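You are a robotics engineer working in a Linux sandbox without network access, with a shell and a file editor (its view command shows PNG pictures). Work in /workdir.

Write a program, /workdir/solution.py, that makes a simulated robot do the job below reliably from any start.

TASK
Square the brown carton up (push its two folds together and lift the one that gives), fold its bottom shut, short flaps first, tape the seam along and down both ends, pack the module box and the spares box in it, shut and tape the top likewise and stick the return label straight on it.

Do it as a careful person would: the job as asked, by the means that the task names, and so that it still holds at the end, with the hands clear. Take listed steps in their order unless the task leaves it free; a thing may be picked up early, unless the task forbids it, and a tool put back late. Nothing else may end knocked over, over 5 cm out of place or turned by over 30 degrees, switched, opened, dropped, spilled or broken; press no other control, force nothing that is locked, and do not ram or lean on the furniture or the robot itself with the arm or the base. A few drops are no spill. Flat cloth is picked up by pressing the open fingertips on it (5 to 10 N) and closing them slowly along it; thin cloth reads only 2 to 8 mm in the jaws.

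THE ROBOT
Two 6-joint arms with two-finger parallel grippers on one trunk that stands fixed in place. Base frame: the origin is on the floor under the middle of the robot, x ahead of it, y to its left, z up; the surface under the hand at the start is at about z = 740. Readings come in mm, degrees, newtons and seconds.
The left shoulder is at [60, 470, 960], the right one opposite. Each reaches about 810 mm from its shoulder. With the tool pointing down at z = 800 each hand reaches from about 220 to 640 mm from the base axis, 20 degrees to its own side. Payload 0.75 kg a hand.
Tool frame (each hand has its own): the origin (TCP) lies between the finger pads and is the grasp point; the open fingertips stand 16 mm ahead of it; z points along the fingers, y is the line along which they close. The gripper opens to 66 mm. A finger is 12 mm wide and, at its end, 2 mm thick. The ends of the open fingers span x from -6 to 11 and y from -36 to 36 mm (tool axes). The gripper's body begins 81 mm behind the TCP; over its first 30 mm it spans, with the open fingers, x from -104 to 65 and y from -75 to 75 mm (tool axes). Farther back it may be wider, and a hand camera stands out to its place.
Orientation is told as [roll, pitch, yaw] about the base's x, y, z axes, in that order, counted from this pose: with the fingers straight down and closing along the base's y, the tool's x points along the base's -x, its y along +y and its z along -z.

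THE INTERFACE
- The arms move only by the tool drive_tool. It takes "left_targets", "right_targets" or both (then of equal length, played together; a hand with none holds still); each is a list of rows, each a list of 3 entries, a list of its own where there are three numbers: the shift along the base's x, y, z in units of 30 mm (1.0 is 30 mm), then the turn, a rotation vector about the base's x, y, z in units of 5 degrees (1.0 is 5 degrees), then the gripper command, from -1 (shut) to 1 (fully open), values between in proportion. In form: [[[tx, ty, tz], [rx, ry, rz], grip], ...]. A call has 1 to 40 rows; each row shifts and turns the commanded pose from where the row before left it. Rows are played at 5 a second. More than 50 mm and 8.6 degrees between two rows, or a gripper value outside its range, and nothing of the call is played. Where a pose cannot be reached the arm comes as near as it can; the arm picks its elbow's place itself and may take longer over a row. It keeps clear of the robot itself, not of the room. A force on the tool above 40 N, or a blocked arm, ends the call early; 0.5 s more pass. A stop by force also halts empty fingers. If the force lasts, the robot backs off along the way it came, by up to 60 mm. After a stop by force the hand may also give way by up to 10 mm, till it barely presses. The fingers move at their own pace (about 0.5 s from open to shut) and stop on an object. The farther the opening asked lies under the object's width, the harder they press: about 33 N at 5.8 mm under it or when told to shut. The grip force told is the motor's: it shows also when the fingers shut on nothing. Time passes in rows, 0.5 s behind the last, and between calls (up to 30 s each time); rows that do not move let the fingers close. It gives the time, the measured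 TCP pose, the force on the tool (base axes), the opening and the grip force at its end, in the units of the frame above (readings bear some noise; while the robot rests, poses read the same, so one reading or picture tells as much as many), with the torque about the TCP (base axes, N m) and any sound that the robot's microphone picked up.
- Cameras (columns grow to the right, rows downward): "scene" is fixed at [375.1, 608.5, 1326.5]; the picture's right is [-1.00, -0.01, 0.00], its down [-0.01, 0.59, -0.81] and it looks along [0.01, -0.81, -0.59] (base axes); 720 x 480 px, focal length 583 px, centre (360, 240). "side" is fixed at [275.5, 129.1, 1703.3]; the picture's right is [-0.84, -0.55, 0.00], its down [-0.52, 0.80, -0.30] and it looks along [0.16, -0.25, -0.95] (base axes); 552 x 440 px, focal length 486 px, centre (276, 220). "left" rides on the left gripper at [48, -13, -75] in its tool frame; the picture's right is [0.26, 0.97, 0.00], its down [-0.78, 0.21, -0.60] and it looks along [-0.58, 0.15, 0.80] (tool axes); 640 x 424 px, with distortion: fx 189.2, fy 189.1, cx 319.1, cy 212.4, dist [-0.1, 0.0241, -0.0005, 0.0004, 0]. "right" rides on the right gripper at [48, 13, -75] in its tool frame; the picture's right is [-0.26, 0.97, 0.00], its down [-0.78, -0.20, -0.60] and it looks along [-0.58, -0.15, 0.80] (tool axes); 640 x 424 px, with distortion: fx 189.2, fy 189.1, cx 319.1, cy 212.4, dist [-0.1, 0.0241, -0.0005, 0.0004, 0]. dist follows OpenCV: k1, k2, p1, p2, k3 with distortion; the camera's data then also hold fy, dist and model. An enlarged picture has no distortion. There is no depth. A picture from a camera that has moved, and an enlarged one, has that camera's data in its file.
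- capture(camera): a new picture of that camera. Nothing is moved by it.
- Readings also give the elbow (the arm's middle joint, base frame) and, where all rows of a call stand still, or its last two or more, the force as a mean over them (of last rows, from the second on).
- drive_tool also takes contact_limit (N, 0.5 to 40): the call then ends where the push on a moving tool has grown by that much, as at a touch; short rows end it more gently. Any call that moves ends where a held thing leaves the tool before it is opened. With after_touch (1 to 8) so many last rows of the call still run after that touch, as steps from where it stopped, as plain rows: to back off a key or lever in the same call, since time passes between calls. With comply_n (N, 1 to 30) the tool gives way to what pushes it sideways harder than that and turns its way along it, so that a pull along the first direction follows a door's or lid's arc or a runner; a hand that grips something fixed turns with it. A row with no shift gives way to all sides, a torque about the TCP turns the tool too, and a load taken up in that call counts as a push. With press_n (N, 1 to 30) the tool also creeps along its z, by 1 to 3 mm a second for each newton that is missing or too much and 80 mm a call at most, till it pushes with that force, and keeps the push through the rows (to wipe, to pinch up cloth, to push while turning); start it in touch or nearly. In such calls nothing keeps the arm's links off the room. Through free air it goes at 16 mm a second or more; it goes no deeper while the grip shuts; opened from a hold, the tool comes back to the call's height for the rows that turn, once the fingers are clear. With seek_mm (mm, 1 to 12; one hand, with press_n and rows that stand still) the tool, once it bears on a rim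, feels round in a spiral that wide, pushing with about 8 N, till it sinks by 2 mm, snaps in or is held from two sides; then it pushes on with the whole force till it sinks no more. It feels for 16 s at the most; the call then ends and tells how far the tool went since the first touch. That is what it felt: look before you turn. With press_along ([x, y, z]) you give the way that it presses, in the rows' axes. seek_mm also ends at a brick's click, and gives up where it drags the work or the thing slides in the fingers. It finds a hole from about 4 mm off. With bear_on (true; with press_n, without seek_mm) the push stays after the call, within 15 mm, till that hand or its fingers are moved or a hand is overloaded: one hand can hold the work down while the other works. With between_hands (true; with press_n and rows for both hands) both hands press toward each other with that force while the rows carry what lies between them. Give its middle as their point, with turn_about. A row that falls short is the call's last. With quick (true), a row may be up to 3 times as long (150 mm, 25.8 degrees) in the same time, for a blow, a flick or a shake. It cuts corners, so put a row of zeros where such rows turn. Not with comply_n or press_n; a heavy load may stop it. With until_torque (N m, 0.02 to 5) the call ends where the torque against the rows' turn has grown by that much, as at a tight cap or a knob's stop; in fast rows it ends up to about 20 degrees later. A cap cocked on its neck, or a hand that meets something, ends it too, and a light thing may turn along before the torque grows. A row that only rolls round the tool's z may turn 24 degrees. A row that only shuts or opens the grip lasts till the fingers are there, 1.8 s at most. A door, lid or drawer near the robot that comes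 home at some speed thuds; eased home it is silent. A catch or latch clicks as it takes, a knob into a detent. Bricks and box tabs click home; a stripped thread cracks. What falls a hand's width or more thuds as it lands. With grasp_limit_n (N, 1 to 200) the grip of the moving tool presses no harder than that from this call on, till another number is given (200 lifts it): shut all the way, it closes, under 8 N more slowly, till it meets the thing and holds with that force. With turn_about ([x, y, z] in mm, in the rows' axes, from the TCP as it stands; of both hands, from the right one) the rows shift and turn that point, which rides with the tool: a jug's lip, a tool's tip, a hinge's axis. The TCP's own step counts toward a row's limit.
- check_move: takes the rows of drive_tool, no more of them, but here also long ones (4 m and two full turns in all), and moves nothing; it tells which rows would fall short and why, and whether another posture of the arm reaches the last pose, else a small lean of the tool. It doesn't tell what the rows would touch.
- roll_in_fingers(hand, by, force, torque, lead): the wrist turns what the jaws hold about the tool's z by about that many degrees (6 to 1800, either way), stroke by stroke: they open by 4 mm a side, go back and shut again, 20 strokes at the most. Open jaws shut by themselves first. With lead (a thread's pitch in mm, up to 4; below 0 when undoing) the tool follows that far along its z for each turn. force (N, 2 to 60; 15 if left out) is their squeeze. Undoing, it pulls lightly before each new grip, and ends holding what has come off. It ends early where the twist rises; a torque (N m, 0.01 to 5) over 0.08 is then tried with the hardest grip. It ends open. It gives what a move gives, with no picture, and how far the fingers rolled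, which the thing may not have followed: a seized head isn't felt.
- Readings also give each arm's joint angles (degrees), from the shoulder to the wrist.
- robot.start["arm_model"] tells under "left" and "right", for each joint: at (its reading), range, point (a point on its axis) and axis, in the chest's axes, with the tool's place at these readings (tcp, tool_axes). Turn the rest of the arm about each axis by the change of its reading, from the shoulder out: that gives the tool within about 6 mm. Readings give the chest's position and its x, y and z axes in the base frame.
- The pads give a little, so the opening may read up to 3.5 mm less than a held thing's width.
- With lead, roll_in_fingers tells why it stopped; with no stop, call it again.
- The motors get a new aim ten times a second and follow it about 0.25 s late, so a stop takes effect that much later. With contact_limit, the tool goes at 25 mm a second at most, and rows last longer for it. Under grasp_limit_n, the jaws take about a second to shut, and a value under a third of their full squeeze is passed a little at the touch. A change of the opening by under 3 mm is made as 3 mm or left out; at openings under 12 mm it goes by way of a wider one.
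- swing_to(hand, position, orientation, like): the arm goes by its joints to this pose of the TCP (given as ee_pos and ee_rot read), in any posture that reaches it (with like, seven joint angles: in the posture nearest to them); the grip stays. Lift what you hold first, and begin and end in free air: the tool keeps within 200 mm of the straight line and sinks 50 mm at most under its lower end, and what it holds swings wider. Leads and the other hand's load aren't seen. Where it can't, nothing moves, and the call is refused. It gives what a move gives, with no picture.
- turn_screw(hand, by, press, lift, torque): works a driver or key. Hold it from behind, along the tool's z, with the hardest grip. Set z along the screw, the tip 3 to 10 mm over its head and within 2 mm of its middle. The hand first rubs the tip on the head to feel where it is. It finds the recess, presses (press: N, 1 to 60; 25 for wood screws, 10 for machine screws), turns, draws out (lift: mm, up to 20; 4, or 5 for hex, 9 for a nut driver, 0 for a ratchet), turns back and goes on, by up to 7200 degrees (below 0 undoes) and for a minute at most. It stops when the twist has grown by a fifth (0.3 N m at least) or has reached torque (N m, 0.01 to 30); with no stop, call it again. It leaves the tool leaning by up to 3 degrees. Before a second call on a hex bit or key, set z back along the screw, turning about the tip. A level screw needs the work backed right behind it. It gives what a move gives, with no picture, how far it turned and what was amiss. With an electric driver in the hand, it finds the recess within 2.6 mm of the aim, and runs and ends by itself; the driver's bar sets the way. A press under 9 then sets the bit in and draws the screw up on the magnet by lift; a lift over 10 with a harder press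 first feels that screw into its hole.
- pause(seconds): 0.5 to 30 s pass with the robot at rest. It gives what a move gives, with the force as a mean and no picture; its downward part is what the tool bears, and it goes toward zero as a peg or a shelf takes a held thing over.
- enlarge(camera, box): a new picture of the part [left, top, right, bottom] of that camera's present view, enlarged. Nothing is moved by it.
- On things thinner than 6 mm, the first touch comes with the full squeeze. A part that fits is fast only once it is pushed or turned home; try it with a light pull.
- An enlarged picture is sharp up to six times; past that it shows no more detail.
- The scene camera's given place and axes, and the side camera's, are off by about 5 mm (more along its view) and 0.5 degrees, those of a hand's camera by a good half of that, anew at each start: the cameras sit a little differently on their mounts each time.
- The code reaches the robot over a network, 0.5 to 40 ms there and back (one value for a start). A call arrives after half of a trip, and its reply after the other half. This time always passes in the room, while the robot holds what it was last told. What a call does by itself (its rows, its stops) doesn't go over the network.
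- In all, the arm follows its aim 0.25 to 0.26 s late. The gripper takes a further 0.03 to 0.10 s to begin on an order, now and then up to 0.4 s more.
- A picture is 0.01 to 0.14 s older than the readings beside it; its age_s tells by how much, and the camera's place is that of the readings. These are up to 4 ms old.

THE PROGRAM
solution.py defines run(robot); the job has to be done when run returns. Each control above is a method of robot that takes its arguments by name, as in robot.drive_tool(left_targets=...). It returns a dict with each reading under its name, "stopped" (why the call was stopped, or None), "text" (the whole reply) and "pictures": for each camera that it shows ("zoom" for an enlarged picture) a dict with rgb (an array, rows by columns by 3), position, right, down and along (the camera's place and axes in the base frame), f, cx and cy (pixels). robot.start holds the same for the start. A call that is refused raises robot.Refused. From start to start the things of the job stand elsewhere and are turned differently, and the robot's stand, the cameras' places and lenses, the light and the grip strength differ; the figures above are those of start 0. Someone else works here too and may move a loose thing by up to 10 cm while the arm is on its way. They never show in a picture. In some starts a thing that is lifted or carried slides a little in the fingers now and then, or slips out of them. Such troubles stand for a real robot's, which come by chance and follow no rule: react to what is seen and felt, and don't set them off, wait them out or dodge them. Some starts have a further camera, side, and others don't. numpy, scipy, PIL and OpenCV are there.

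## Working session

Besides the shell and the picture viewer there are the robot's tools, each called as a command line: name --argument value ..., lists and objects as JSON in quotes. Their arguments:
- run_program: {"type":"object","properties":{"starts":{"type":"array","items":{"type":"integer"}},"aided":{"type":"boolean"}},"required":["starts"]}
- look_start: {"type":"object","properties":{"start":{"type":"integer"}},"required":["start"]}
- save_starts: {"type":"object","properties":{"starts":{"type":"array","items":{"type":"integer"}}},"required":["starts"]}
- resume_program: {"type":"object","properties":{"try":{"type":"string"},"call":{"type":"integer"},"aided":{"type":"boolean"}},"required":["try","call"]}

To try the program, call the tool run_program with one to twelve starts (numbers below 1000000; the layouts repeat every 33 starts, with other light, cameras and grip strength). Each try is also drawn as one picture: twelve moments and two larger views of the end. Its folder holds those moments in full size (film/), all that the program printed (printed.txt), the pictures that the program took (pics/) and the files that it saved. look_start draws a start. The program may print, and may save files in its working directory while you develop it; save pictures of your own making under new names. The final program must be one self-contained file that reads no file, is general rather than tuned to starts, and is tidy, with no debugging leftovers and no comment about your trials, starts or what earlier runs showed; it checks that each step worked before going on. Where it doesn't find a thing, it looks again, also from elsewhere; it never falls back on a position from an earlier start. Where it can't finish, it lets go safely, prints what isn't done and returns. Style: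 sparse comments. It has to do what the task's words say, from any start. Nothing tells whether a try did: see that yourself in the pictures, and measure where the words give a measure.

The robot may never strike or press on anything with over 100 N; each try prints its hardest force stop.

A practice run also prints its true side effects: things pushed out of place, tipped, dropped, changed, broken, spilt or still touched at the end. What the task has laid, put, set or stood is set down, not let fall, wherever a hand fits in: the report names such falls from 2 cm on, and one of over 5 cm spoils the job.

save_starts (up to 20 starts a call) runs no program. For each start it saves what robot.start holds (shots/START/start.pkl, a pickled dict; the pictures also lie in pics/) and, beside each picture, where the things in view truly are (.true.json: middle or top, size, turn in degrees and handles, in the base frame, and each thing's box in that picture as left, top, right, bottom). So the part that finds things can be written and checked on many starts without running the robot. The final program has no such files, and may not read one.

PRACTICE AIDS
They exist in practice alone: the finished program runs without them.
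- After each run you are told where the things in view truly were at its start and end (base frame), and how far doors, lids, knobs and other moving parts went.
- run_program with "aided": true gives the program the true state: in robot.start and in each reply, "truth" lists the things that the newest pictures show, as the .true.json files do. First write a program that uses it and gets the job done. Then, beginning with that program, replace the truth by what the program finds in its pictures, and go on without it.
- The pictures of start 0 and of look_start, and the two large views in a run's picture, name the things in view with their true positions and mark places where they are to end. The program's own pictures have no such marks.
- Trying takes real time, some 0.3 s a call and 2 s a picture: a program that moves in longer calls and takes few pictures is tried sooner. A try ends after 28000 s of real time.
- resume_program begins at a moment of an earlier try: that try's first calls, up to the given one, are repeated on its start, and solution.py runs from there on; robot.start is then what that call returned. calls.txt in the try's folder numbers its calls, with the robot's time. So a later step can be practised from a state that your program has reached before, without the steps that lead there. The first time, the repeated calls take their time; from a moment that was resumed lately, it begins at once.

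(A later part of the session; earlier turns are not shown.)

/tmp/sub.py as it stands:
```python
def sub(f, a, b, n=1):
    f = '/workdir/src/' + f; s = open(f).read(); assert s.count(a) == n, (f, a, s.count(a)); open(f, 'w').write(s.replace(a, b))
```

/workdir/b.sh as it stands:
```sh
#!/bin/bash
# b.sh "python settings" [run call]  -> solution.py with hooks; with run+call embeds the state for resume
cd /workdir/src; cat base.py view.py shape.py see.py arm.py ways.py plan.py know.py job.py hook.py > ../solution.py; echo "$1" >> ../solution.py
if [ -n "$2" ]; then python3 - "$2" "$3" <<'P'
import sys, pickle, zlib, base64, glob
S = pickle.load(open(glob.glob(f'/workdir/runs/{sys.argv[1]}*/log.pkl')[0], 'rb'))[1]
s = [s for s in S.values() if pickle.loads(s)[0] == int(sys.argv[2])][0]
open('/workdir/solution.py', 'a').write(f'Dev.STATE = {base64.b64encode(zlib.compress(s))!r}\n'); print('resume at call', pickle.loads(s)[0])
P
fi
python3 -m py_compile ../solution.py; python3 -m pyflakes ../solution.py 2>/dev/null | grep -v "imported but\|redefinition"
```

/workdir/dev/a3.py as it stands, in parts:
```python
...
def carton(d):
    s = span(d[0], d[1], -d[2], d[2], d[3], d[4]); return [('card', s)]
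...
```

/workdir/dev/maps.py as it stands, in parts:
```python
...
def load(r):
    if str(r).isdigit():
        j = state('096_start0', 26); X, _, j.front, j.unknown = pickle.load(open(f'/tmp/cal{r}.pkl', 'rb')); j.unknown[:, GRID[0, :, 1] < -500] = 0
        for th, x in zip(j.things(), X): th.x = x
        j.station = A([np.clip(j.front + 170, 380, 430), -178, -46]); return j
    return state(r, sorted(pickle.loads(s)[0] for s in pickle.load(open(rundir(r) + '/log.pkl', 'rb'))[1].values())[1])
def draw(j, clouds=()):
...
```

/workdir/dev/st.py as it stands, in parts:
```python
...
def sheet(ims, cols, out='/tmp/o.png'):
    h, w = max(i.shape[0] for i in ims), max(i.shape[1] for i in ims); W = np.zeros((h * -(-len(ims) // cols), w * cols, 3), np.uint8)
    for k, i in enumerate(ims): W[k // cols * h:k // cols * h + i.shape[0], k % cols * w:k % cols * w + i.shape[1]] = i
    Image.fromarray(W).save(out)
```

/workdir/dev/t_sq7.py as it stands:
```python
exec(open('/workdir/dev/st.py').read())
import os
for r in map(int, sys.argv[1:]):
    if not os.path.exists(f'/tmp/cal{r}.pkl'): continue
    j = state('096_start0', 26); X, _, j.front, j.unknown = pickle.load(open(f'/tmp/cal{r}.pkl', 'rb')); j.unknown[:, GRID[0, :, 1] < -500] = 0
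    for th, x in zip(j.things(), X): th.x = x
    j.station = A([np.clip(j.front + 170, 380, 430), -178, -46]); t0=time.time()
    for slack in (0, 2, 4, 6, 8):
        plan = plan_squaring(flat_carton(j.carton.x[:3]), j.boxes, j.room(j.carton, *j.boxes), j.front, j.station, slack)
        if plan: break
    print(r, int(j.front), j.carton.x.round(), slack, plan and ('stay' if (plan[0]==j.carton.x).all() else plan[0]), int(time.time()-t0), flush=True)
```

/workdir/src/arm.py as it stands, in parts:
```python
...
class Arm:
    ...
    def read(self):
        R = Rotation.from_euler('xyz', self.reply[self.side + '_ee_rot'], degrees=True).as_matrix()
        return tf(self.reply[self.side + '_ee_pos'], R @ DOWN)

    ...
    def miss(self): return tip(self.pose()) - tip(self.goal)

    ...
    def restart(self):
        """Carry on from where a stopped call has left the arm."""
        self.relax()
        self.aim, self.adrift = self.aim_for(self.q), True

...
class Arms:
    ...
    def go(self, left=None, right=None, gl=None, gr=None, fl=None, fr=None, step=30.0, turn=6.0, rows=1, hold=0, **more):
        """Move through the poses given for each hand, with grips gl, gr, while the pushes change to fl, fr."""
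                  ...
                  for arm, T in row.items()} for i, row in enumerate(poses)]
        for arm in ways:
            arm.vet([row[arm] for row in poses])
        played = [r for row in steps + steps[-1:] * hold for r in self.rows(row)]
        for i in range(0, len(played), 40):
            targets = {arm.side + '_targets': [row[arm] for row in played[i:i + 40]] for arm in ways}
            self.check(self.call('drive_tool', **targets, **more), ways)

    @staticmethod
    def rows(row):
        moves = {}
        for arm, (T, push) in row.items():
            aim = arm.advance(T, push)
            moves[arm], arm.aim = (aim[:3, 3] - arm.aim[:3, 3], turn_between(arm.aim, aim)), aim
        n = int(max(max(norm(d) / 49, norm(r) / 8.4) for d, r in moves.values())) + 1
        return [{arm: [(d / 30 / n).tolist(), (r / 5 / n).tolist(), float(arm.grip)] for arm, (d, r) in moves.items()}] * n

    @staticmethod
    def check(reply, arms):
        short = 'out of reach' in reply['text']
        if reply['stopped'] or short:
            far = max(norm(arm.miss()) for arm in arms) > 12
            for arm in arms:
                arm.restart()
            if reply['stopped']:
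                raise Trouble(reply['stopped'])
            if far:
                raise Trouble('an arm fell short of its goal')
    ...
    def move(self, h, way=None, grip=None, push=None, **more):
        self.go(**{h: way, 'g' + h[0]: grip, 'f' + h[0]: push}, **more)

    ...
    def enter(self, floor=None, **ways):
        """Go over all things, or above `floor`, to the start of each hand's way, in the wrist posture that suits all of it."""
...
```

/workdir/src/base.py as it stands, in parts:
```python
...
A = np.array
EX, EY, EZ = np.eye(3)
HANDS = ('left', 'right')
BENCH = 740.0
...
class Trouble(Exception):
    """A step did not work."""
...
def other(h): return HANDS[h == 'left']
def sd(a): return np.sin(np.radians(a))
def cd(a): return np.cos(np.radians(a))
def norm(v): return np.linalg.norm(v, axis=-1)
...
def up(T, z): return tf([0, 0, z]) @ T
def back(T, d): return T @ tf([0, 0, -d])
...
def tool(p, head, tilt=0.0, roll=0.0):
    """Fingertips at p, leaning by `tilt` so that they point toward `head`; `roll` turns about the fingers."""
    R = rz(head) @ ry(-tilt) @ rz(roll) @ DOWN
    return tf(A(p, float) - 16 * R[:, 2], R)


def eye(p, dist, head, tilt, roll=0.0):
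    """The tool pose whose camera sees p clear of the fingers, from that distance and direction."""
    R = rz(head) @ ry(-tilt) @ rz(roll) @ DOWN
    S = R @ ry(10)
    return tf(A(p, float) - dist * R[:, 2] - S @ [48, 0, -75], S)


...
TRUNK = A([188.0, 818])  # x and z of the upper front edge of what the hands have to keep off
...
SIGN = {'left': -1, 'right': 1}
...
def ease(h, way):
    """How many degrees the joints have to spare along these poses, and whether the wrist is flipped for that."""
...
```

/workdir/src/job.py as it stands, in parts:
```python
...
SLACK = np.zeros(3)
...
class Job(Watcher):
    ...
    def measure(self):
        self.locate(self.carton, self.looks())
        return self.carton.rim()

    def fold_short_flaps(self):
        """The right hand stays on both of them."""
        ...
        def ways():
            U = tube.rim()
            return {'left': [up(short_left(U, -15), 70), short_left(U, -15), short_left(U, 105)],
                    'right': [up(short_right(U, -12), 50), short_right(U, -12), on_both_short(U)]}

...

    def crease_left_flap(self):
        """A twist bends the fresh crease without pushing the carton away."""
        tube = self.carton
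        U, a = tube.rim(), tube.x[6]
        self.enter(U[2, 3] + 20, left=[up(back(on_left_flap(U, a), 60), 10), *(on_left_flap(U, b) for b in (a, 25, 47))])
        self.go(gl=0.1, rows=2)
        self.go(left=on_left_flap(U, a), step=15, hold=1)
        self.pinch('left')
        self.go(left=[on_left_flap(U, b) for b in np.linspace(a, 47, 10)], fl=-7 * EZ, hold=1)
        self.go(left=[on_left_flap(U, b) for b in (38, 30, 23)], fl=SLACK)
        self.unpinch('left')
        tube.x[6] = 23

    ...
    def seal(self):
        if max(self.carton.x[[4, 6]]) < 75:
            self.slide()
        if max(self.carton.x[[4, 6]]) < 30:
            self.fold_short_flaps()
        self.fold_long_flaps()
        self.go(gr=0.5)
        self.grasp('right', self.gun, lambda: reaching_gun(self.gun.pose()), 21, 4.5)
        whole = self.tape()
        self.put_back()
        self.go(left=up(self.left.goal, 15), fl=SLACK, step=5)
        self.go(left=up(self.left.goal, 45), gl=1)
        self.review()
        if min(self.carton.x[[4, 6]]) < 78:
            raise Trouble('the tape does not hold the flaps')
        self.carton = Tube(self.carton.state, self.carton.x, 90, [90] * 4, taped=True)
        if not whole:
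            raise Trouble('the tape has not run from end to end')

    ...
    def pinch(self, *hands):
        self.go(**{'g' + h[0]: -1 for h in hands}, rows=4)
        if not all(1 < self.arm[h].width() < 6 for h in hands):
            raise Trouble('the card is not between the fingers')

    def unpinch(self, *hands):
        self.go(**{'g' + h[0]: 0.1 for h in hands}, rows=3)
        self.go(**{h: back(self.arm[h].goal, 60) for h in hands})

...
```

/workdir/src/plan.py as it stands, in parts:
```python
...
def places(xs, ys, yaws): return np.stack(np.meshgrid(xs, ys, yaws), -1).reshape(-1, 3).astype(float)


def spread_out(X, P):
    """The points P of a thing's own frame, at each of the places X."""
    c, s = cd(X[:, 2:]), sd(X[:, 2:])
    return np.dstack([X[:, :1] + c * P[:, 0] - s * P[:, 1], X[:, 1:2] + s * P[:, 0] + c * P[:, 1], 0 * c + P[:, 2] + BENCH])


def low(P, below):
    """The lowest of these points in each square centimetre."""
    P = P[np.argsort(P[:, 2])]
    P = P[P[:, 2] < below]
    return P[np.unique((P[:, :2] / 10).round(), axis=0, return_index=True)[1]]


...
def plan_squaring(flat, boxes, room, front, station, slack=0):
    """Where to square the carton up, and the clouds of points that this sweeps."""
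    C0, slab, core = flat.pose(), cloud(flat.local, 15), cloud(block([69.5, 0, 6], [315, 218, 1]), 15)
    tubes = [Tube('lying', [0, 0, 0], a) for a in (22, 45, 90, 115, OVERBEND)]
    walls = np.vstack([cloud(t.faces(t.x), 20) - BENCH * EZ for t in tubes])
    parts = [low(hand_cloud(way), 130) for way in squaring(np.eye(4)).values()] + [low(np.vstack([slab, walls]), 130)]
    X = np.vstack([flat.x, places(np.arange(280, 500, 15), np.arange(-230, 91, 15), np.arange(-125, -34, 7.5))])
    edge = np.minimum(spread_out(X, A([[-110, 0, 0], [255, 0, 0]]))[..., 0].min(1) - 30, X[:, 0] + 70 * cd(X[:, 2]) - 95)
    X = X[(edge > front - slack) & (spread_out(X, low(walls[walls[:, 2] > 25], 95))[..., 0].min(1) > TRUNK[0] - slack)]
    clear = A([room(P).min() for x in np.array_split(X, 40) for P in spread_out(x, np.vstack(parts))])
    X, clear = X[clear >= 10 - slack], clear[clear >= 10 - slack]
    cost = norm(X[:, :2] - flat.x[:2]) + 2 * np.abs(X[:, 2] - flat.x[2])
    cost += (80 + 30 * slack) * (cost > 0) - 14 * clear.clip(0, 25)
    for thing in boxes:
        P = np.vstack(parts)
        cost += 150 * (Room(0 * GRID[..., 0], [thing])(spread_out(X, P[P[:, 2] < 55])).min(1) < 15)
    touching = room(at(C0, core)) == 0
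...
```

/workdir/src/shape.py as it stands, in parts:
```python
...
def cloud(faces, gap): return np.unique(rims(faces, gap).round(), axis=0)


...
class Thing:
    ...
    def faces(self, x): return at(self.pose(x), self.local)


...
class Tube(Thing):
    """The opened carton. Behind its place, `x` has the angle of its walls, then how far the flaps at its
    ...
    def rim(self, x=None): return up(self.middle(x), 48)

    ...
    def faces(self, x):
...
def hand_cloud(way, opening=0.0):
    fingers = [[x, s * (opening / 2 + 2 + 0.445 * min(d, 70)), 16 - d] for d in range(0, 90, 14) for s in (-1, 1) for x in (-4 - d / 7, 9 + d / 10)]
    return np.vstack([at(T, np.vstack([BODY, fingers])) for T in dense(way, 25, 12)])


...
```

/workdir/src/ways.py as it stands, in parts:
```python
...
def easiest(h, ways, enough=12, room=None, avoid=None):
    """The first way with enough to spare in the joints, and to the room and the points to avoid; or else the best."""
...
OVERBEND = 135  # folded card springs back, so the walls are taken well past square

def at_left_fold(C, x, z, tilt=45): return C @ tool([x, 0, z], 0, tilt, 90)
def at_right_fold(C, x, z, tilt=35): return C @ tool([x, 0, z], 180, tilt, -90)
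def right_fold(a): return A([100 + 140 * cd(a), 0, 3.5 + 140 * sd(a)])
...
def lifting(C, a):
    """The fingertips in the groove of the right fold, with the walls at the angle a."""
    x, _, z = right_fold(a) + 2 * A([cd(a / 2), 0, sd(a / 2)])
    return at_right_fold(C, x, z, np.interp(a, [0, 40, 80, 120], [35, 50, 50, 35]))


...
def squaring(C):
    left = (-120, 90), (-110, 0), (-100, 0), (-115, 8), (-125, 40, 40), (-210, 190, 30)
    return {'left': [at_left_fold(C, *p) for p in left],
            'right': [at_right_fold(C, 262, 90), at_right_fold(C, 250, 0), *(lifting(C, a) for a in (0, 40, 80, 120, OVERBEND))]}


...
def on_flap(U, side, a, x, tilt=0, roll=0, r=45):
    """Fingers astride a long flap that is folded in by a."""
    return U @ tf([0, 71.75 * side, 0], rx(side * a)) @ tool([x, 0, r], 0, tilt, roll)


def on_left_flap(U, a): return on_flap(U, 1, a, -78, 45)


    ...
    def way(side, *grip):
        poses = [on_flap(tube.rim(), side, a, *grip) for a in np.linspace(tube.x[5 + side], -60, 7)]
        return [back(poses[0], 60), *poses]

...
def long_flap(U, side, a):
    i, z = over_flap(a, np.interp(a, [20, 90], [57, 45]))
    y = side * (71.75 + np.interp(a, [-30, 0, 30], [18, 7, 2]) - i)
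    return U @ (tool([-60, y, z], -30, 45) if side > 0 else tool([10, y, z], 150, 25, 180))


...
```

```bash
cd /workdir; cat > /tmp/t.py <<'E'
exec(open('/workdir/dev/maps.py').read().split("if __name__")[0])
ims=[]
for r in (16,24):
    j=load(r); front=j.front
    slab=cloud(j.carton.local,15)
    tubes = [Tube('lying', [0, 0, 0], a) for a in (22, 45, 90, 115, OVERBEND)]
    walls = np.vstack([cloud(t.faces(t.x), 20) - BENCH * EZ for t in tubes])
    parts = [low(hand_cloud(way), 130) for way in squaring(np.eye(4)).values()] + [low(np.vstack([slab, walls]), 130)]
    if r==16:
        for p in parts[:2]: print([(z,p[p[:,2]<z][:,0].min().round(),p[p[:,2]<z][:,0].max().round(),np.abs(p[p[:,2]<z][:,1]).max().round()) for z in (30,50,70,90)])
        print([(t.name, (t.faces(t.x)[...,2].max(1)-BENCH).round()[:40:5]) for t in (j.gun,j.feeder)])
    X=places(np.arange(300, 360, 5), np.arange(-180, -60, 5), np.arange(-100, -74, 2.5))
    tr=spread_out(X, low(walls[walls[:, 2] > 25], 95))[..., 0].min(1)
    X,tr=X[tr>180],tr[tr>180]
    from scipy.spatial import cKDTree
    K=cKDTree(np.vstack([cloud(t.faces(t.x),4) for t in (j.gun,j.feeder)]))
    cl=A([[K.query(P)[0].min() for P in spread_out(X, p)] for p in parts]).T
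    o=np.argsort(-cl.min(1))[:4]; print(np.c_[X,tr,cl][o].round())
    room=j.room(j.carton,*j.boxes); print([[room(P).min() for P in spread_out(X[o],p)] for p in parts])
    ims.append(cv2.resize(draw(j,[spread_out(X[o[:1]],p[p[:,2]<85])[0] for p in parts])[60:270,150:550],None,fx=2,fy=2))
sheet(ims,2)
E
python3 /tmp/t.py
```

```text
[(30, np.float64(-239.0), np.float64(-101.0), np.float64(18.0)), (50, np.float64(-256.0), np.float64(-101.0), np.float64(65.0)), (70, np.float64(-256.0), np.float64(-101.0), np.float64(104.0)), (90, np.float64(-256.0), np.float64(-101.0), np.float64(104.0))]
[(30, np.float64(232.0), np.float64(291.0), np.float64(13.0)), (50, np.float64(232.0), np.float64(373.0), np.float64(65.0)), (70, np.float64(224.0), np.float64(382.0), np.float64(65.0)), (90, np.float64(222.0), np.float64(385.0), np.float64(104.0))]
[('tape gun', array([44., 44., 53., 53., 53., 53., 53., 53.])), ('label feeder', array([74., 74., 75.]))]
[[ 320.  -85.  -85.  185.   10.    7.    7.]
 [ 355.  -80.  -85.  220.    8.    6.    8.]
 [ 325. -105.  -85.  190.    6.    6.    7.]
 [ 340.  -90. -100.  183.    7.    6.    8.]]
[[np.float64(5.0), np.float64(0.0), np.float64(5.0), np.float64(0.0)], [np.float64(1.4535881638577166), np.float64(1.4535881638577166), np.float64(0.0), np.float64(1.4535881638577166)], [np.float64(0.0), np.float64(0.0), np.float64(5.0), np.float64(5.0)]]
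[[ 310. -105.  -90.  191.    8.    9.   15.]
 [ 305. -105.  -90.  186.    8.    9.   15.]
 [ 300.  -85.  -90.  181.    9.   10.    8.]
 [ 340. -110.  -92.  211.    7.    8.   21.]]
[[np.float64(7.531481191794796), np.float64(7.531481191794796), np.float64(0.0), np.float64(0.0)], [np.float64(0.0), np.float64(0.0), np.float64(5.0), np.float64(0.0)], [np.float64(11.0), np.float64(11.0), np.float64(5.0), np.float64(20.0)]]
```

View /tmp/o.png

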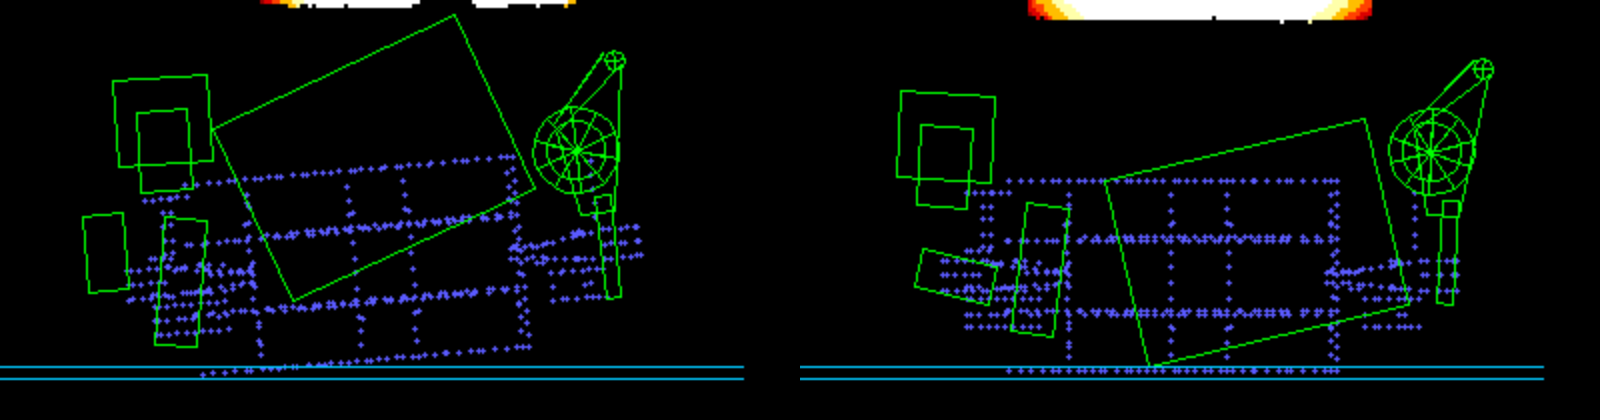

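```bash
cd /workdir/src; PYTHONPATH=/tmp python3 - <<'E'
from sub import sub
sub('ways.py', "return C @ tool([x, 0, z], 0, tilt, 90)", "return C @ tool([x, -25, z], 0, tilt, 90)")
sub('ways.py', "def at_right_fold(C, x, z, tilt=35): return C @ tool([x, 0, z], 180, tilt, -90)", "def at_right_fold(C, x, z, tilt=26): return C @ tool([x, -25, z], 180, tilt, -90)")
sub('ways.py', "[35, 50, 50, 35]", "[26, 50, 50, 35]")
sub('plan.py', "np.arange(280, 500, 15), np.arange(-230, 91, 15), np.arange(-125, -34, 7.5)", "np.arange(300, 481, 10), np.arange(-220, 61, 10), np.arange(-110, -49, 5)")
sub('plan.py', "> TRUNK[0] - slack)]", "> TRUNK[0] - slack / 2)]")
E
cd ..; (python3 dev/t_sq7.py $(seq 0 16) > /tmp/a1 & python3 dev/t_sq7.py $(seq 17 32) > /tmp/a2; wait); cat /tmp/a1 /tmp/a2
```

```text
0 250 [ 450. -181. -125.] 0 [ 380. -180. -105.] 0
2 240 [ 372. -172.  -40.] 0 [ 340. -160.  -85.] 0
3 200 [ 385. -143.  -79.] 0 [ 370. -190.  -85.] 0
5 300 [ 476.  -83. -109.] 0 [400. -40. -80.] 0
8 295 [465. -99. -76.] 0 [440. -70. -85.] 0
11 195 [ 362.  -53. -112.] 0 [ 410. -100. -110.] 0
16 195 [428. -74. -65.] 2 [ 320. -100.  -90.] 0
19 245 [ 499. -185. -124.] 2 [ 370. -200. -105.] 5
24 195 [ 335. -174.  -77.] 0 [ 350. -150. -100.] 0
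27 195 [ 440. -140.  -87.] 0 [ 380. -130. -100.] 0
```

```bash
cd /workdir; cat > /tmp/t.py <<'E'
exec(open('/workdir/dev/st.py').read())
for st in ('inverted','upright'):
  for x,tilt in ((-78,45),(-80,55),(-75,35)):
    out=[]
    for amax in (56,66,76):
        e=[]
        for X in ([370,-178,-46],[430,-178,-46],[440,-195,-38],[440,-195,-55],[365,-160,-55],[365,-160,-38]):
            U=Tube(st,X,90).rim(); way=[on_flap(U,1,a,x,tilt) for a in np.linspace(0,amax,6)]
            e.append(int(ease('left',[up(back(way[0],60),10)]+way+[back(on_flap(U,1,50,x,tilt),60)])[0]))
        out.append(e)
    print(st,x,tilt,out)
U=np.eye(4)
for a in (56,66,72,76):
    P=hand_cloud([on_left_flap(U,a)],3); m=(P[:,0]>-104)&(np.abs(P[:,1])<74); print(a, P[m][:,2].min().round(), P[:,2].min().round())
for a in (40,50,56):
    P=hand_cloud([on_left_flap(U,a)],36); m=(P[:,0]>-104)&(np.abs(P[:,1])<74); print('open',a, P[m][:,2].min().round(), P[:,2].min().round())
E
python3 /tmp/t.py
```

```text
inverted -78 45 [[20, 17, -99, 19, 30, 17], [15, 12, -99, 15, 26, 11], [10, 7, -99, 11, 22, 5]]
inverted -80 55 [[26, 24, 12, 24, 9, 24], [22, 20, 7, 22, 9, 19], [18, 16, 2, 18, 9, 15]]
inverted -75 35 [[9, -99, -99, 8, 24, -99], [1, -99, -99, 3, 19, -99], [-99, -99, -99, -2, 15, -99]]
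upright -78 45 [[14, 11, -99, 13, 22, 11], [8, 5, -99, 8, 17, 4], [2, 0, -99, 3, 11, -6]]
upright -80 55 [[14, 15, 6, 4, 1, 12], [10, 12, 0, 4, 1, 0], [4, 8, -6, 0, 1, -10]]
upright -75 35 [[4, -2, -99, 3, 18, -1], [-4, -99, -99, -3, 12, -99], [-99, -99, -99, -99, 7, -99]]
56 19.0 -5.0
66 10.0 -27.0
72 4.0 -39.0
76 -2.0 -47.0
open 40 17.0 17.0
open 50 10.0 8.0
open 56 5.0 -5.0
```

```bash
cd /workdir/src; PYTHONPATH=/tmp python3 - <<'E'
from sub import sub
s=open('job.py').read()
i,j=s.index("    def crease_left_flap(self):"), s.index("        U = tube.rim()\n        self.go(left=up(self.left.goal, 7), fl=SLACK, step=4)")
s=s[:i]+'''    def cover_short_flaps(self):
        """A twist bends the left flap over them without pushing the carton away; halfway, the right hand leaves."""
        tube = self.carton
        way = creasing(tube.rim(), min(tube.x[6], 30))
        self.enter(tube.rim()[2, 3] + 20, left=way)
        self.go(gl=0.1, rows=2)
        self.go(left=way[1], step=15, hold=1)
        self.pinch('left')
        self.go(left=way[2:8], fl=-5 * EZ, turn=4, hold=1)
        self.go(right=up(self.right.goal, 110), fr=SLACK, step=15)
        self.go(left=way[8:12], fl=-7 * EZ, turn=4, hold=1)
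        self.go(left=way[12:], fl=SLACK)
        self.unpinch('left')
        tube.x[5:] = 86, 42, 86

    def fold_long_flap(self, h):
        """The push is straight down, unless the other hand holds the carton."""
        tube, side, helper = self.carton, -SIGN[h], self.arm[other(h)]

        def on(a): return long_flap(tube.rim(), side, a)

        a, press = min(tube.x[5 + side], 60), helper.push
        self.move(h, grip=-1)
        self.enter(tube.rim()[2, 3] + 20, **{h: [back(on(a - 15), 65), on(a - 15), on(90)]})
        inward, a = -side * self.measure()[:3, 1] * press.any(), min(tube.x[5 + side], 60)
        self.move(h, on(a - 15))
        self.move(h, on(a), step=8)
        for b in (b for b in (-10, 15, 35, 52, 72, 90) if b > a + 5):
            force = min(1 + (b - a) / 4, 5 + b / 10) if b < 90 else 18
            pushes = {'f' + helper.side[0]: press - 0.7 * force * cd(b) * inward} if press.any() else {}
            self.move(h, on(b), push=force * (cd(b) * inward - sd(b) * EZ), **pushes, step=6, hold=b // 90)
        if abs(self.arm[h].miss()[2]) > 9:
            raise Trouble('a long flap has not gone down')
        tube.x[5 + side] = 90

    def fold_long_flaps(self):
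        """The left hand stays on both of them."""
        tube = self.carton
        for h in HANDS if tube.x[6] > tube.x[4] - 10 else HANDS[::-1]:
            self.fold_long_flap(h)
'''+s[j:]
open('job.py','w').write(s)
sub('job.py', """            self.fold_short_flaps()
        self.fold_long_flaps()""", """            self.fold_short_flaps()
            self.cover_short_flaps()
        self.fold_long_flaps()""")
sub('ways.py', """def on_left_flap(U, a): return on_flap(U, 1, a, -78, 45)
""", """def creasing(U, a):
    \"\"\"The left hand pinches its long flap and bends it in as far as the wrist goes.\"\"\"
    def way(end, tilt):
        poses = [on_flap(U, 1, b, -79, tilt) for b in (*np.linspace(a, 42, 7), *np.linspace(42, end, 5)[1:], end - 26)]
        return [up(back(poses[0], 60), 10), *poses]

    return easiest('left', (way(end, tilt) for end in (70, 64, 56) for tilt in (48, 55, 42)), 4)
""")
E
cd ..; python3 dev/dry2.py 097_start0 097_start3 5 11 16 19| grep -v "  hop"; ./b.sh "Dev.tries = 3; Dev.watch=('fold_long_flap','cover_short_flaps')"
```

```text
097_start0
  ok 367
097_start3
  ok 332
5
  ok 367
11
  ok 347
16
  ok 366
19
  ok 369
```

```bash
cd /workdir; W=170 ./L 101_start2 296 345 | grep -v "true \["; W=170 ./L 101_start2 366 378 | grep -v "fold_l"
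```

```text
[296] fold_l:1603 l [374 -115 914] e[-10 0 2] 1d F[5 -1 24] | r [383 -209 947] e[4 4 -1] 1d F[-9 -5 2]
[298] fold_l:1603 l [373 -116 914] e[-11 -1 2] 1d F[1 3 23] | r [387 -205 935] e[3 4 -2] 1d F[-5 -2 8]
[300] fold_l:1603 l [372 -117 914] e[-13 -2 3] 1d F[4 -5 24] | r [386 -205 918] e[1 1 -6] F[4 3 8]
[302] fold_l:1608 l [372 -117 914] e[-12 -2 3] 1d F[0 -3 24] | r [386 -206 909] e[0 0 -3] 1d F[7 4 22]
[304] fold_l:1621 l [375 -116 925] e[-9 -1 7] 1d F[-1 -1 -2]
[305] fold_l:1622 l [370 -134 927] e[10 6 7] 1d F[-5 19 0] o
[306] fold_l:1623 l [366 -133 914] e[7 8 1] 1d F[7 -13 20] o
[307] fold_l:1624 r [387 -206 1011] e[1 1 0] F[2 1 -6]
[308] fold_l:1626 r [304 -260 1046] e[0 0 0] F[4 4 1]
[311] SEE carton inverted [395 -183 -45 88 90 91 90 90] m0.93 s139 err [-5 -2 -1 0 -1 1 1 0] z859 up-1.000 of [138, 70, 84, 112, 148, 85, 115]
[312] seal:1674 r [303 -261 1046] e[-1 -1 0] F[1 1 0] w49.9
[313] grasp:1366 r [413 -351 900] e[-56 163 89] 62d F[1 0 4] w49.9
[314] grasp:1366 r [467 -515 809] e[-2 -1 -2] 1d F[-4 2 2] w49.9
[317] SEE tape gun [491 -487 22] m0.88 s160 err [-6 -3 0] z769 t0
[318] grasp:1366 r [466 -514 808] e[-3 0 -3] 1d F[-4 2 2] w49.9
[319] grasp:1367 r [466 -515 782] e[-1 0 0] F[-6 2 4] w49.9
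[322] SEE tape gun [492 -487 22] m0.88 s159 err [-5 -3 0] z769 t0
[323] grasp:1370 r [465 -514 755] e[-2 1 0] F[-4 2 7] w49.9
[324] grasp:1373 r [466 -514 754] e[-1 1 0] F[-4 1 1] w21.8
[325] grasp:1379 r [471 -514 812] e[3 1 1] 1d F[-3 2 0] stopped: stopped in row 6 (right hand): the held thing left the tool; the commanded pose is now the measured one
[325] TROUBLE stopped in row 6 (right hand): the held thing left the tool; the commanded pose is now the measured seal:1675 grasp:1379 move:822 go:796 check:815
[328] MARK let_go
[329] let_go:1831 l [357 -118 998] e[15 -7 42] 5d F[7 -19 0] o
[330] let_go:1831 r [431 -528 836] e[-5 1 -8] 2d F[6 -3 -8]
[331] let_go:1835 r [429 -528 835] e[-7 1 -8] 2d F[4 -2 -7] o
[332] review:1317 l [350 -78 1101] e[12 -6 56] 6d F[-4 8 -6] o | r [307 -288 974] e[7 -24 -72] 47d F[1 0 -6] o
[333] review:1317 l [350 -78 1102] e[13 -6 57] 7d F[-3 5 -4] o | r [296 -266 1040] e[-4 -2 -6] 1d F[1 1 -4] o
[336] SEE carton inverted [396 -182 -45 90 56 85 53 85] m0.90 s169 err [-7 -2 0 2 3 -3 1 -3] z859 up-1.000 of [140, 44, 128, 169, 139, 138, 134]
[337] fold_l:1596 l [349 -78 1106] e[11 -6 60] 7d F[-8 14 -8]
[339] fold_l:1597 l [384 -71 1043] e[12 -7 44] 5d F[9 -14 3]
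[343] SEE carton inverted [398 -183 -45 89 53 85 55 85] m0.85 s164 err [-5 -3 0 1 1 -3 2 -3] z859 up-1.000
[344] fold_l:1599 l [394 -116 996] e[9 -6 45] 5d F[-9 13 -2]
[366]  true [402 -175 861] yaw-45 rise1 a88 fb63 rb90 bb90 lb90
[368]  true [402 -174 859] yaw-44 rise0 a88 fb77 rb90 bb89 lb90
[370]  true [400 -175 859] yaw-44 rise0 a89 fb90 rb90 bb90 lb90
[378] SEE carton inverted [393 -180 -45 89 80 85 67 86] m0.92 s127 err [-5 -3 -1 0 0 -4 2 -3] z859 up-1.000 of [105, 41, 62, 126, 105, 74, 90]
```

```bash
cd /workdir/src; PYTHONPATH=/tmp python3 - <<'E'
from sub import sub
sub('arm.py', """    @staticmethod
    def check(reply, arms):
        short = 'out of reach' in reply['text']
        if reply['stopped'] or short:
            far = max(norm(arm.miss()) for arm in arms) > 12
            for arm in arms:
                arm.restart()
            if reply['stopped']:
                raise Trouble(reply['stopped'])
            if far:
                raise Trouble('an arm fell short of its goal')
""", """    def check(self, reply, arms):
        if reply['stopped']:
            self.left.restart()
            self.right.restart()
            raise Trouble(reply['stopped'])
        if 'out of reach' in reply['text']:
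            far = max(norm(arm.miss()) for arm in arms) > 12
            for arm in arms:
                arm.restart()
            if far:
                raise Trouble('an arm fell short of its goal')
""")
E
cd ..; W=400 ./L 101_start3 66 68;  grep -h "out of reach" runs/*/log.txt | sed 's/.*out of reach/out of reach/' | cut -c1-170 | sort | uniq -c | sort -rn | head -8;  ./b.sh "Dev.tries = 3; Dev.watch=('fold_long_flap','cover_short_flaps')"
```

```text
[66] drag:1441 l [353 -106 754] e[-2 -1 2] F[-1 2 10] | r [418 -318 753] e[1 -2 0] F[2 0 15]
[67] drag:1443 l [352 -106 754] e[-2 -1 0] 1d F[6 -9 3] | r [418 -318 753] e[1 -1 0] F[3 -2 13]
[68] drag:1444 l [282 -58 754] e[15 -4 0] 1d F[7 -9 5] | r [334 -274 754] e[8 -7 1] F[8 1 3] left hand out of reach, approached as far as the arm can: row 11 (row 11: the arm would meet the robot's body; short by 7.0 mm and 0.0 degrees) out of reach, approached as far as the arm can: row 11 (row 11: the arm would meet the robot's body; short by 7.0 mm and 0.0 degrees) right_ee_pos: [330.9, -281
[68] TROUBLE an arm fell short of its goal square_up:1467 make_room:1459 drag:1444 go:796 check:817
      2 out of reach, approached as far as the arm can: row 1 (row 1: the arm would meet the robot's body; short by 20.0 mm and 0.0 degrees)
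      1 out of reach, approached as far as the arm can: row 9 (row 9: the arm would meet the robot's body; short by 6.0 mm and 2.0 degrees)
      1 out of reach, approached as far as the arm can: row 9 (row 9: joint 4 at its end (1 is at the shoulder); short by 10.0 mm and 3.0 degrees)
      1 out of reach, approached as far as the arm can: row 7 (row 7: the arm can't take that pose from this posture; short by 6.0 mm and 0.0 degree
      1 out of reach, approached as far as the arm can: row 7 (row 7: the arm can't take that pose from this posture; short by 5.0 mm and 0.0 degree
      1 out of reach, approached as far as the arm can: row 6 (row 6: the arm would meet the robot's body; short by 3.0 mm and 0.0 degrees) left joints allow a turn abo
      1 out of reach, approached as far as the arm can: row 6 (row 6: joint 6 at its end (1 is at the shoulder); short by 4.0 mm and 3.0 degrees)
      1 out of reach, approached as far as the arm can: row 4 (row 4: the arm would meet the robot's body; short by 4.0 mm and 0.0 degrees)
```

run_program --starts '[0,3,16,1]' --aided true

```text
start 0: the program ran to its end; ended at 485 s after 321 calls; force stops 0; side effects: none; picture: runs/102_start0/film.png
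truly, at the start (base frame, mm): brown carton middle [447.0, -181.0, 742.0], turned -125.0 degrees; module box middle [360.0, -5.0, 755.0], turned -3.0 degrees; brown carton inside top [413.0, -157.0, 813.0], turned -125.0 degrees; spares box middle [361.0, 160.0, 756.0], turned 100.0 degrees; return label middle [484.0, 142.0, 815.0], turned -106.0 degrees; label feeder middle [516.0, 133.0, 777.0], turned -106.0 degrees; brown carton back bottom flap middle [298.0, -247.0, 751.0], turned to 0.0 degrees (shut 90.0, open 0.0); brown carton left bottom flap middle [399.0, -110.0, 748.0], turned to 0.0 degrees (shut 90.0, open 0.0); brown carton front bottom flap middle [379.0, -133.0, 742.0], turned to 0.0 degrees (shut 90.0, open 0.0); brown carton back wall middle [366.0, -295.0, 751.0], turned to 178.0 degrees (shut 90.0, open 0.0); brown carton left wall middle [464.0, -156.0, 748.0], turned to 2.0 degrees (shut 90.0, open 0.0); brown carton back top flap middle [435.0, -344.0, 751.0], turned to 0.0 degrees (shut 90.0, open 0.0); brown carton left top flap middle [530.0, -203.0, 748.0], turned to 0.0 degrees (shut 90.0, open 0.0); brown carton front top flap middle [515.0, -229.0, 742.0], turned to 0.0 degrees (shut 90.0, open 0.0); power socket middle [375.0, 310.0, 749.0], turned 3.0 degrees; guide pin middle [440.0, 310.0, 753.0], turned -87.0 degrees
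truly, at the end (base frame, mm): brown carton middle [356.0, -260.0, 859.0], turned -35.0 degrees; module box middle [276.0, 255.0, 755.0], turned -90.0 degrees; brown carton inside top [397.0, -201.0, 901.0], turned -35.0 degrees; spares box middle [361.0, 160.0, 756.0], turned 100.0 degrees; return label middle [484.0, 142.0, 815.0], turned -106.0 degrees; brown carton left bottom flap middle [344.0, -166.0, 909.0], turned to 80.0 degrees (shut 90.0, open 0.0); brown carton left wall middle [316.0, -145.0, 859.0], turned to 87.2 degrees (shut 90.0, open 0.0); brown carton back bottom flap middle [433.0, -161.0, 938.0], turned to 31.2 degrees (shut 90.0, open 0.0); brown carton back wall middle [443.0, -145.0, 859.0], turned to 92.8 degrees (shut 90.0, open 0.0); brown carton left top flap middle [316.0, -145.0, 779.0], turned to -0.0 degrees (shut 90.0, open 0.0); brown carton back top flap middle [443.0, -145.0, 775.0], turned to -0.6 degrees (shut 90.0, open 0.0); brown carton front bottom flap middle [356.0, -260.0, 943.0], turned to -0.3 degrees (shut 90.0, open 0.0); brown carton right bottom flap middle [455.0, -239.0, 904.0], turned to 88.2 degrees (shut 90.0, open 0.0); brown carton front top flap middle [357.0, -259.0, 775.0], turned to 1.6 degrees (shut 90.0, open 0.0); label feeder middle [516.0, 133.0, 777.0], turned -106.0 degrees; power socket middle [375.0, 310.0, 749.0], turned 3.0 degrees
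truly, parts that move: brown carton back bottom flap turns from 90 (shut) to 0 (open) degrees: 0 at the start, -2.1 to 70 on the way, 31.2 at the end; brown carton left bottom flap turns from 90 (shut) to 0 (open) degrees: 0 at the start, 0 to 112.3 on the way, 80 at the end; brown carton front bottom flap turns from 90 (shut) to 0 (open) degrees: 0 at the start, -1.5 to 0 on the way, -0.3 at the end; brown carton back wall turns from 90 (shut) to 0 (open) degrees: 178 at the start, 45 to 178 on the way, 92.8 at the end; brown carton left wall turns from 90 (shut) to 0 (open) degrees: 2 at the start, 2 to 135 on the way, 87.2 at the end; brown carton back top flap turns from 90 (shut) to 0 (open) degrees: 0 at the start, -0.9 to 1 on the way, -0.6 at the end; brown carton left top flap turns from 90 (shut) to 0 (open) degrees: 0 at the start, 0 to 0 on the way, -0 at the end; brown carton front top flap turns from 90 (shut) to 0 (open) degrees: 0 at the start, 0 to 2.3 on the way, 1.6 at the end
[43] 1 stopped in row 7 (left hand): the held thing left the tool; the commanded pose is now the measured one
[233] 3 a long flap has not gone down
[275] 3 a long flap has not gone down
[316] 3 a long flap has not gone down
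Not done 3

start 3: the program ran to its end; ended at 521 s after 338 calls; force stops 0; side effects: none; picture: runs/102_start3/film.png
truly, at the start (base frame, mm): brown carton middle [384.0, -143.0, 742.0], turned -80.0 degrees; module box middle [240.0, 130.0, 755.0], turned -74.0 degrees; brown carton inside top [342.0, -151.0, 813.0], turned -80.0 degrees; spares box middle [359.0, 167.0, 756.0], turned -24.0 degrees; return label middle [470.0, 93.0, 815.0], turned -104.0 degrees; label feeder middle [502.0, 85.0, 777.0], turned -104.0 degrees; brown carton left bottom flap middle [300.0, -128.0, 748.0], turned to 0.0 degrees (shut 90.0, open 0.0); brown carton front bottom flap middle [301.0, -158.0, 742.0], turned to 0.0 degrees (shut 90.0, open 0.0); brown carton left wall middle [378.0, -114.0, 748.0], turned to 2.0 degrees (shut 90.0, open 0.0); brown carton left top flap middle [457.0, -100.0, 748.0], turned to 0.0 degrees (shut 90.0, open 0.0); brown carton back bottom flap middle [326.0, -296.0, 751.0], turned to 0.0 degrees (shut 90.0, open 0.0); brown carton back wall middle [409.0, -281.0, 751.0], turned to 178.0 degrees (shut 90.0, open 0.0); brown carton front top flap middle [466.0, -128.0, 742.0], turned to 0.0 degrees (shut 90.0, open 0.0); brown carton back top flap middle [491.0, -266.0, 751.0], turned to 0.0 degrees (shut 90.0, open 0.0); power socket middle [325.0, 360.0, 749.0], turned 3.0 degrees; guide pin middle [390.0, 360.0, 753.0], turned -87.0 degrees
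truly, at the end (base frame, mm): brown carton middle [319.0, -263.0, 859.0], turned -35.0 degrees; module box middle [245.0, 210.0, 755.0], turned -90.0 degrees; brown carton inside top [360.0, -204.0, 901.0], turned -35.0 degrees; spares box middle [359.0, 167.0, 756.0], turned -24.0 degrees; return label middle [470.0, 93.0, 815.0], turned -104.0 degrees; brown carton left bottom flap middle [306.0, -166.0, 907.0], turned to 84.4 degrees (shut 90.0, open 0.0); brown carton back bottom flap middle [390.0, -160.0, 938.0], turned to 31.2 degrees (shut 90.0, open 0.0); brown carton left wall middle [276.0, -146.0, 859.0], turned to 90.0 degrees (shut 90.0, open 0.0); brown carton back wall middle [401.0, -145.0, 859.0], turned to 90.0 degrees (shut 90.0, open 0.0); brown carton left top flap middle [276.0, -146.0, 779.0], turned to 0.0 degrees (shut 90.0, open 0.0); brown carton back top flap middle [401.0, -145.0, 775.0], turned to -0.9 degrees (shut 90.0, open 0.0); brown carton front bottom flap middle [320.0, -263.0, 943.0], turned to 1.0 degrees (shut 90.0, open 0.0); brown carton right bottom flap middle [415.0, -242.0, 907.0], turned to 84.2 degrees (shut 90.0, open 0.0); brown carton right wall middle [444.0, -262.0, 859.0], turned to 90.0 degrees (shut 90.0, open 0.0); brown carton front top flap middle [320.0, -262.0, 775.0], turned to 1.6 degrees (shut 90.0, open 0.0); label feeder middle [502.0, 85.0, 777.0], turned -104.0 degrees
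truly, parts that move: brown carton left bottom flap turns from 90 (shut) to 0 (open) degrees: 0 at the start, 0 to 109.9 on the way, 84.4 at the end; brown carton front bottom flap turns from 90 (shut) to 0 (open) degrees: 0 at the start, 0 to 1.3 on the way, 1 at the end; brown carton left wall turns from 90 (shut) to 0 (open) degrees: 2 at the start, 2 to 135 on the way, 90 at the end; brown carton left top flap turns from 90 (shut) to 0 (open) degrees: 0 at the start, 0 to 0 on the way, 0 at the end; brown carton back bottom flap turns from 90 (shut) to 0 (open) degrees: 0 at the start, 0 to 70.7 on the way, 31.2 at the end; brown carton back wall turns from 90 (shut) to 0 (open) degrees: 178 at the start, 45 to 178 on the way, 90 at the end; brown carton front top flap turns from 90 (shut) to 0 (open) degrees: 0 at the start, -1.4 to 1.8 on the way, 1.6 at the end; brown carton back top flap turns from 90 (shut) to 0 (open) degrees: 0 at the start, -1.2 to 2.3 on the way, -0.9 at the end
[37] 1 an arm fell short of its goal
[57] 1 an arm fell short of its goal
[250] 3 a long flap has not gone down
[292] 3 a long flap has not gone down
[333] 3 a long flap has not gone down
Not done 3

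start 16: the program ran to its end; ended at 628 s after 409 calls; force stops 1, the hardest at 44 N; side effects: none; picture: runs/102_start16/film.png
truly, at the start (base frame, mm): brown carton middle [432.0, -74.0, 742.0], turned -66.0 degrees; module box middle [306.0, 104.0, 755.0], turned -5.0 degrees; brown carton inside top [393.0, -91.0, 813.0], turned -66.0 degrees; spares box middle [341.0, 197.0, 756.0], turned 5.0 degrees; return label middle [470.0, 124.0, 815.0], turned -86.0 degrees; brown carton left bottom flap middle [347.0, -79.0, 748.0], turned to 0.0 degrees (shut 90.0, open 0.0); brown carton front bottom flap middle [355.0, -108.0, 742.0], turned to 0.0 degrees (shut 90.0, open 0.0); brown carton left wall middle [419.0, -46.0, 748.0], turned to 2.0 degrees (shut 90.0, open 0.0); brown carton back bottom flap middle [413.0, -236.0, 751.0], turned to 0.0 degrees (shut 90.0, open 0.0); brown carton left top flap middle [492.0, -13.0, 748.0], turned to 0.0 degrees (shut 90.0, open 0.0); brown carton back wall middle [490.0, -201.0, 751.0], turned to 178.0 degrees (shut 90.0, open 0.0); brown carton front top flap middle [508.0, -39.0, 742.0], turned to 0.0 degrees (shut 90.0, open 0.0); brown carton right bottom flap middle [429.0, -261.0, 744.0], turned to -0.0 degrees (shut 90.0, open 0.0); label feeder middle [503.0, 126.0, 777.0], turned -86.0 degrees; brown carton back top flap middle [566.0, -166.0, 751.0], turned to 0.0 degrees (shut 90.0, open 0.0); blue tape gun middle [435.0, -404.0, 769.0], turned 6.0 degrees
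truly, at the end (base frame, mm): brown carton middle [324.0, -263.0, 859.0], turned -35.0 degrees; module box middle [259.0, 287.0, 755.0], turned 68.0 degrees; brown carton inside top [365.0, -205.0, 901.0], turned -35.0 degrees; spares box middle [364.0, 212.0, 756.0], turned 90.0 degrees; return label middle [470.0, 124.0, 815.0], turned -86.0 degrees; brown carton left bottom flap middle [312.0, -168.0, 909.0], turned to 81.1 degrees (shut 90.0, open 0.0); brown carton back bottom flap middle [400.0, -163.0, 938.0], turned to 30.6 degrees (shut 90.0, open 0.0); brown carton left wall middle [284.0, -147.0, 859.0], turned to 88.1 degrees (shut 90.0, open 0.0); brown carton back wall middle [411.0, -149.0, 859.0], turned to 91.9 degrees (shut 90.0, open 0.0); brown carton left top flap middle [284.0, -147.0, 779.0], turned to 0.1 degrees (shut 90.0, open 0.0); brown carton front bottom flap middle [324.0, -263.0, 943.0], turned to 0.4 degrees (shut 90.0, open 0.0); brown carton back top flap middle [411.0, -148.0, 775.0], turned to -1.1 degrees (shut 90.0, open 0.0); brown carton right bottom flap middle [422.0, -243.0, 905.0], turned to 87.3 degrees (shut 90.0, open 0.0); brown carton right wall middle [450.0, -265.0, 859.0], turned to 88.1 degrees (shut 90.0, open 0.0); brown carton front top flap middle [324.0, -262.0, 775.0], turned to 1.6 degrees (shut 90.0, open 0.0); label feeder middle [503.0, 126.0, 777.0], turned -86.0 degrees
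truly, parts that move: brown carton left bottom flap turns from 90 (shut) to 0 (open) degrees: 0 at the start, 0 to 105.6 on the way, 81.1 at the end; brown carton front bottom flap turns from 90 (shut) to 0 (open) degrees: 0 at the start, 0 to 0.5 on the way, 0.4 at the end; brown carton left wall turns from 90 (shut) to 0 (open) degrees: 2 at the start, 2 to 135 on the way, 88.1 at the end; brown carton back bottom flap turns from 90 (shut) to 0 (open) degrees: 0 at the start, -0.5 to 70.2 on the way, 30.6 at the end; brown carton left top flap turns from 90 (shut) to 0 (open) degrees: 0 at the start, 0 to 0.1 on the way, 0.1 at the end; brown carton back wall turns from 90 (shut) to 0 (open) degrees: 178 at the start, 45 to 178 on the way, 91.9 at the end; brown carton front top flap turns from 90 (shut) to 0 (open) degrees: 0 at the start, -0.1 to 1.7 on the way, 1.6 at the end; brown carton right bottom flap turns from 90 (shut) to 0 (open) degrees: -0 at the start, -0 to 106.4 on the way, 87.3 at the end
[37] 1 the module box has moved
[175] 1 stopped in row 4 (right hand): the force on the tool passed its limit at 44 N (the readings are from after the
[321] 3 a long flap has not gone down
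[363] 3 a long flap has not gone down
[404] 3 a long flap has not gone down
Not done 3

start 1: the program ran to its end; ended at 457 s after 296 calls; force stops 0; side effects: none; picture: runs/102_start1/film.png
truly, at the start (base frame, mm): brown carton middle [426.0, -99.0, 742.0], turned -57.0 degrees; module box middle [409.0, 139.0, 755.0], turned -25.0 degrees; brown carton inside top [390.0, -122.0, 813.0], turned -57.0 degrees; spares box middle [367.0, 277.0, 756.0], turned 149.0 degrees; return label middle [566.0, 150.0, 815.0], turned -96.0 degrees; brown carton left bottom flap middle [342.0, -118.0, 748.0], turned to 0.0 degrees (shut 90.0, open 0.0); brown carton front bottom flap middle [356.0, -145.0, 742.0], turned to 0.0 degrees (shut 90.0, open 0.0); brown carton left top flap middle [476.0, -30.0, 748.0], turned to 0.0 degrees (shut 90.0, open 0.0); brown carton left wall middle [409.0, -74.0, 748.0], turned to 2.0 degrees (shut 90.0, open 0.0); label feeder middle [598.0, 147.0, 777.0], turned -96.0 degrees; brown carton front top flap middle [496.0, -53.0, 742.0], turned to 0.0 degrees (shut 90.0, open 0.0); brown carton back bottom flap middle [432.0, -262.0, 751.0], turned to 0.0 degrees (shut 90.0, open 0.0); brown carton back wall middle [503.0, -216.0, 751.0], turned to 178.0 degrees (shut 90.0, open 0.0); brown carton right bottom flap middle [452.0, -285.0, 744.0], turned to -0.0 degrees (shut 90.0, open 0.0); power socket middle [425.0, 410.0, 749.0], turned 3.0 degrees; brown carton right wall middle [519.0, -241.0, 744.0], turned to 2.0 degrees (shut 90.0, open 0.0)
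truly, at the end (base frame, mm): brown carton middle [373.0, -267.0, 859.0], turned -34.0 degrees; module box middle [444.0, 178.0, 755.0], turned 45.0 degrees; brown carton inside top [414.0, -208.0, 901.0], turned -34.0 degrees; spares box middle [367.0, 277.0, 756.0], turned 149.0 degrees; return label middle [566.0, 150.0, 815.0], turned -96.0 degrees; brown carton left bottom flap middle [361.0, -174.0, 909.0], turned to 79.9 degrees (shut 90.0, open 0.0); brown carton left wall middle [333.0, -152.0, 859.0], turned to 87.2 degrees (shut 90.0, open 0.0); brown carton back bottom flap middle [449.0, -168.0, 938.0], turned to 31.0 degrees (shut 90.0, open 0.0); brown carton back wall middle [460.0, -153.0, 859.0], turned to 92.8 degrees (shut 90.0, open 0.0); brown carton left top flap middle [333.0, -152.0, 779.0], turned to 0.0 degrees (shut 90.0, open 0.0); brown carton back top flap middle [460.0, -152.0, 775.0], turned to -0.7 degrees (shut 90.0, open 0.0); brown carton front bottom flap middle [373.0, -268.0, 943.0], turned to -0.4 degrees (shut 90.0, open 0.0); brown carton right bottom flap middle [472.0, -246.0, 904.0], turned to 88.2 degrees (shut 90.0, open 0.0); brown carton right wall middle [501.0, -268.0, 859.0], turned to 87.2 degrees (shut 90.0, open 0.0); brown carton front top flap middle [374.0, -267.0, 775.0], turned to 1.1 degrees (shut 90.0, open 0.0); brown carton right top flap middle [500.0, -268.0, 779.0], turned to -0.0 degrees (shut 90.0, open 0.0)
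truly, parts that move: brown carton left bottom flap turns from 90 (shut) to 0 (open) degrees: 0 at the start, 0 to 109.2 on the way, 79.9 at the end; brown carton front bottom flap turns from 90 (shut) to 0 (open) degrees: 0 at the start, -0.5 to 1.1 on the way, -0.4 at the end; brown carton left top flap turns from 90 (shut) to 0 (open) degrees: 0 at the start, 0 to 0 on the way, 0 at the end; brown carton left wall turns from 90 (shut) to 0 (open) degrees: 2 at the start, 2 to 135 on the way, 87.2 at the end; brown carton front top flap turns from 90 (shut) to 0 (open) degrees: 0 at the start, -0.2 to 1.9 on the way, 1.1 at the end; brown carton back bottom flap turns from 90 (shut) to 0 (open) degrees: 0 at the start, -0.6 to 70 on the way, 31 at the end; brown carton back wall turns from 90 (shut) to 0 (open) degrees: 178 at the start, 45 to 178 on the way, 92.8 at the end; brown carton right bottom flap turns from 90 (shut) to 0 (open) degrees: -0 at the start, -0 to 109.6 on the way, 88.2 at the end
[208] 3 a long flap has not gone down
[250] 3 a long flap has not gone down
[291] 3 a long flap has not gone down
Not done 3
```

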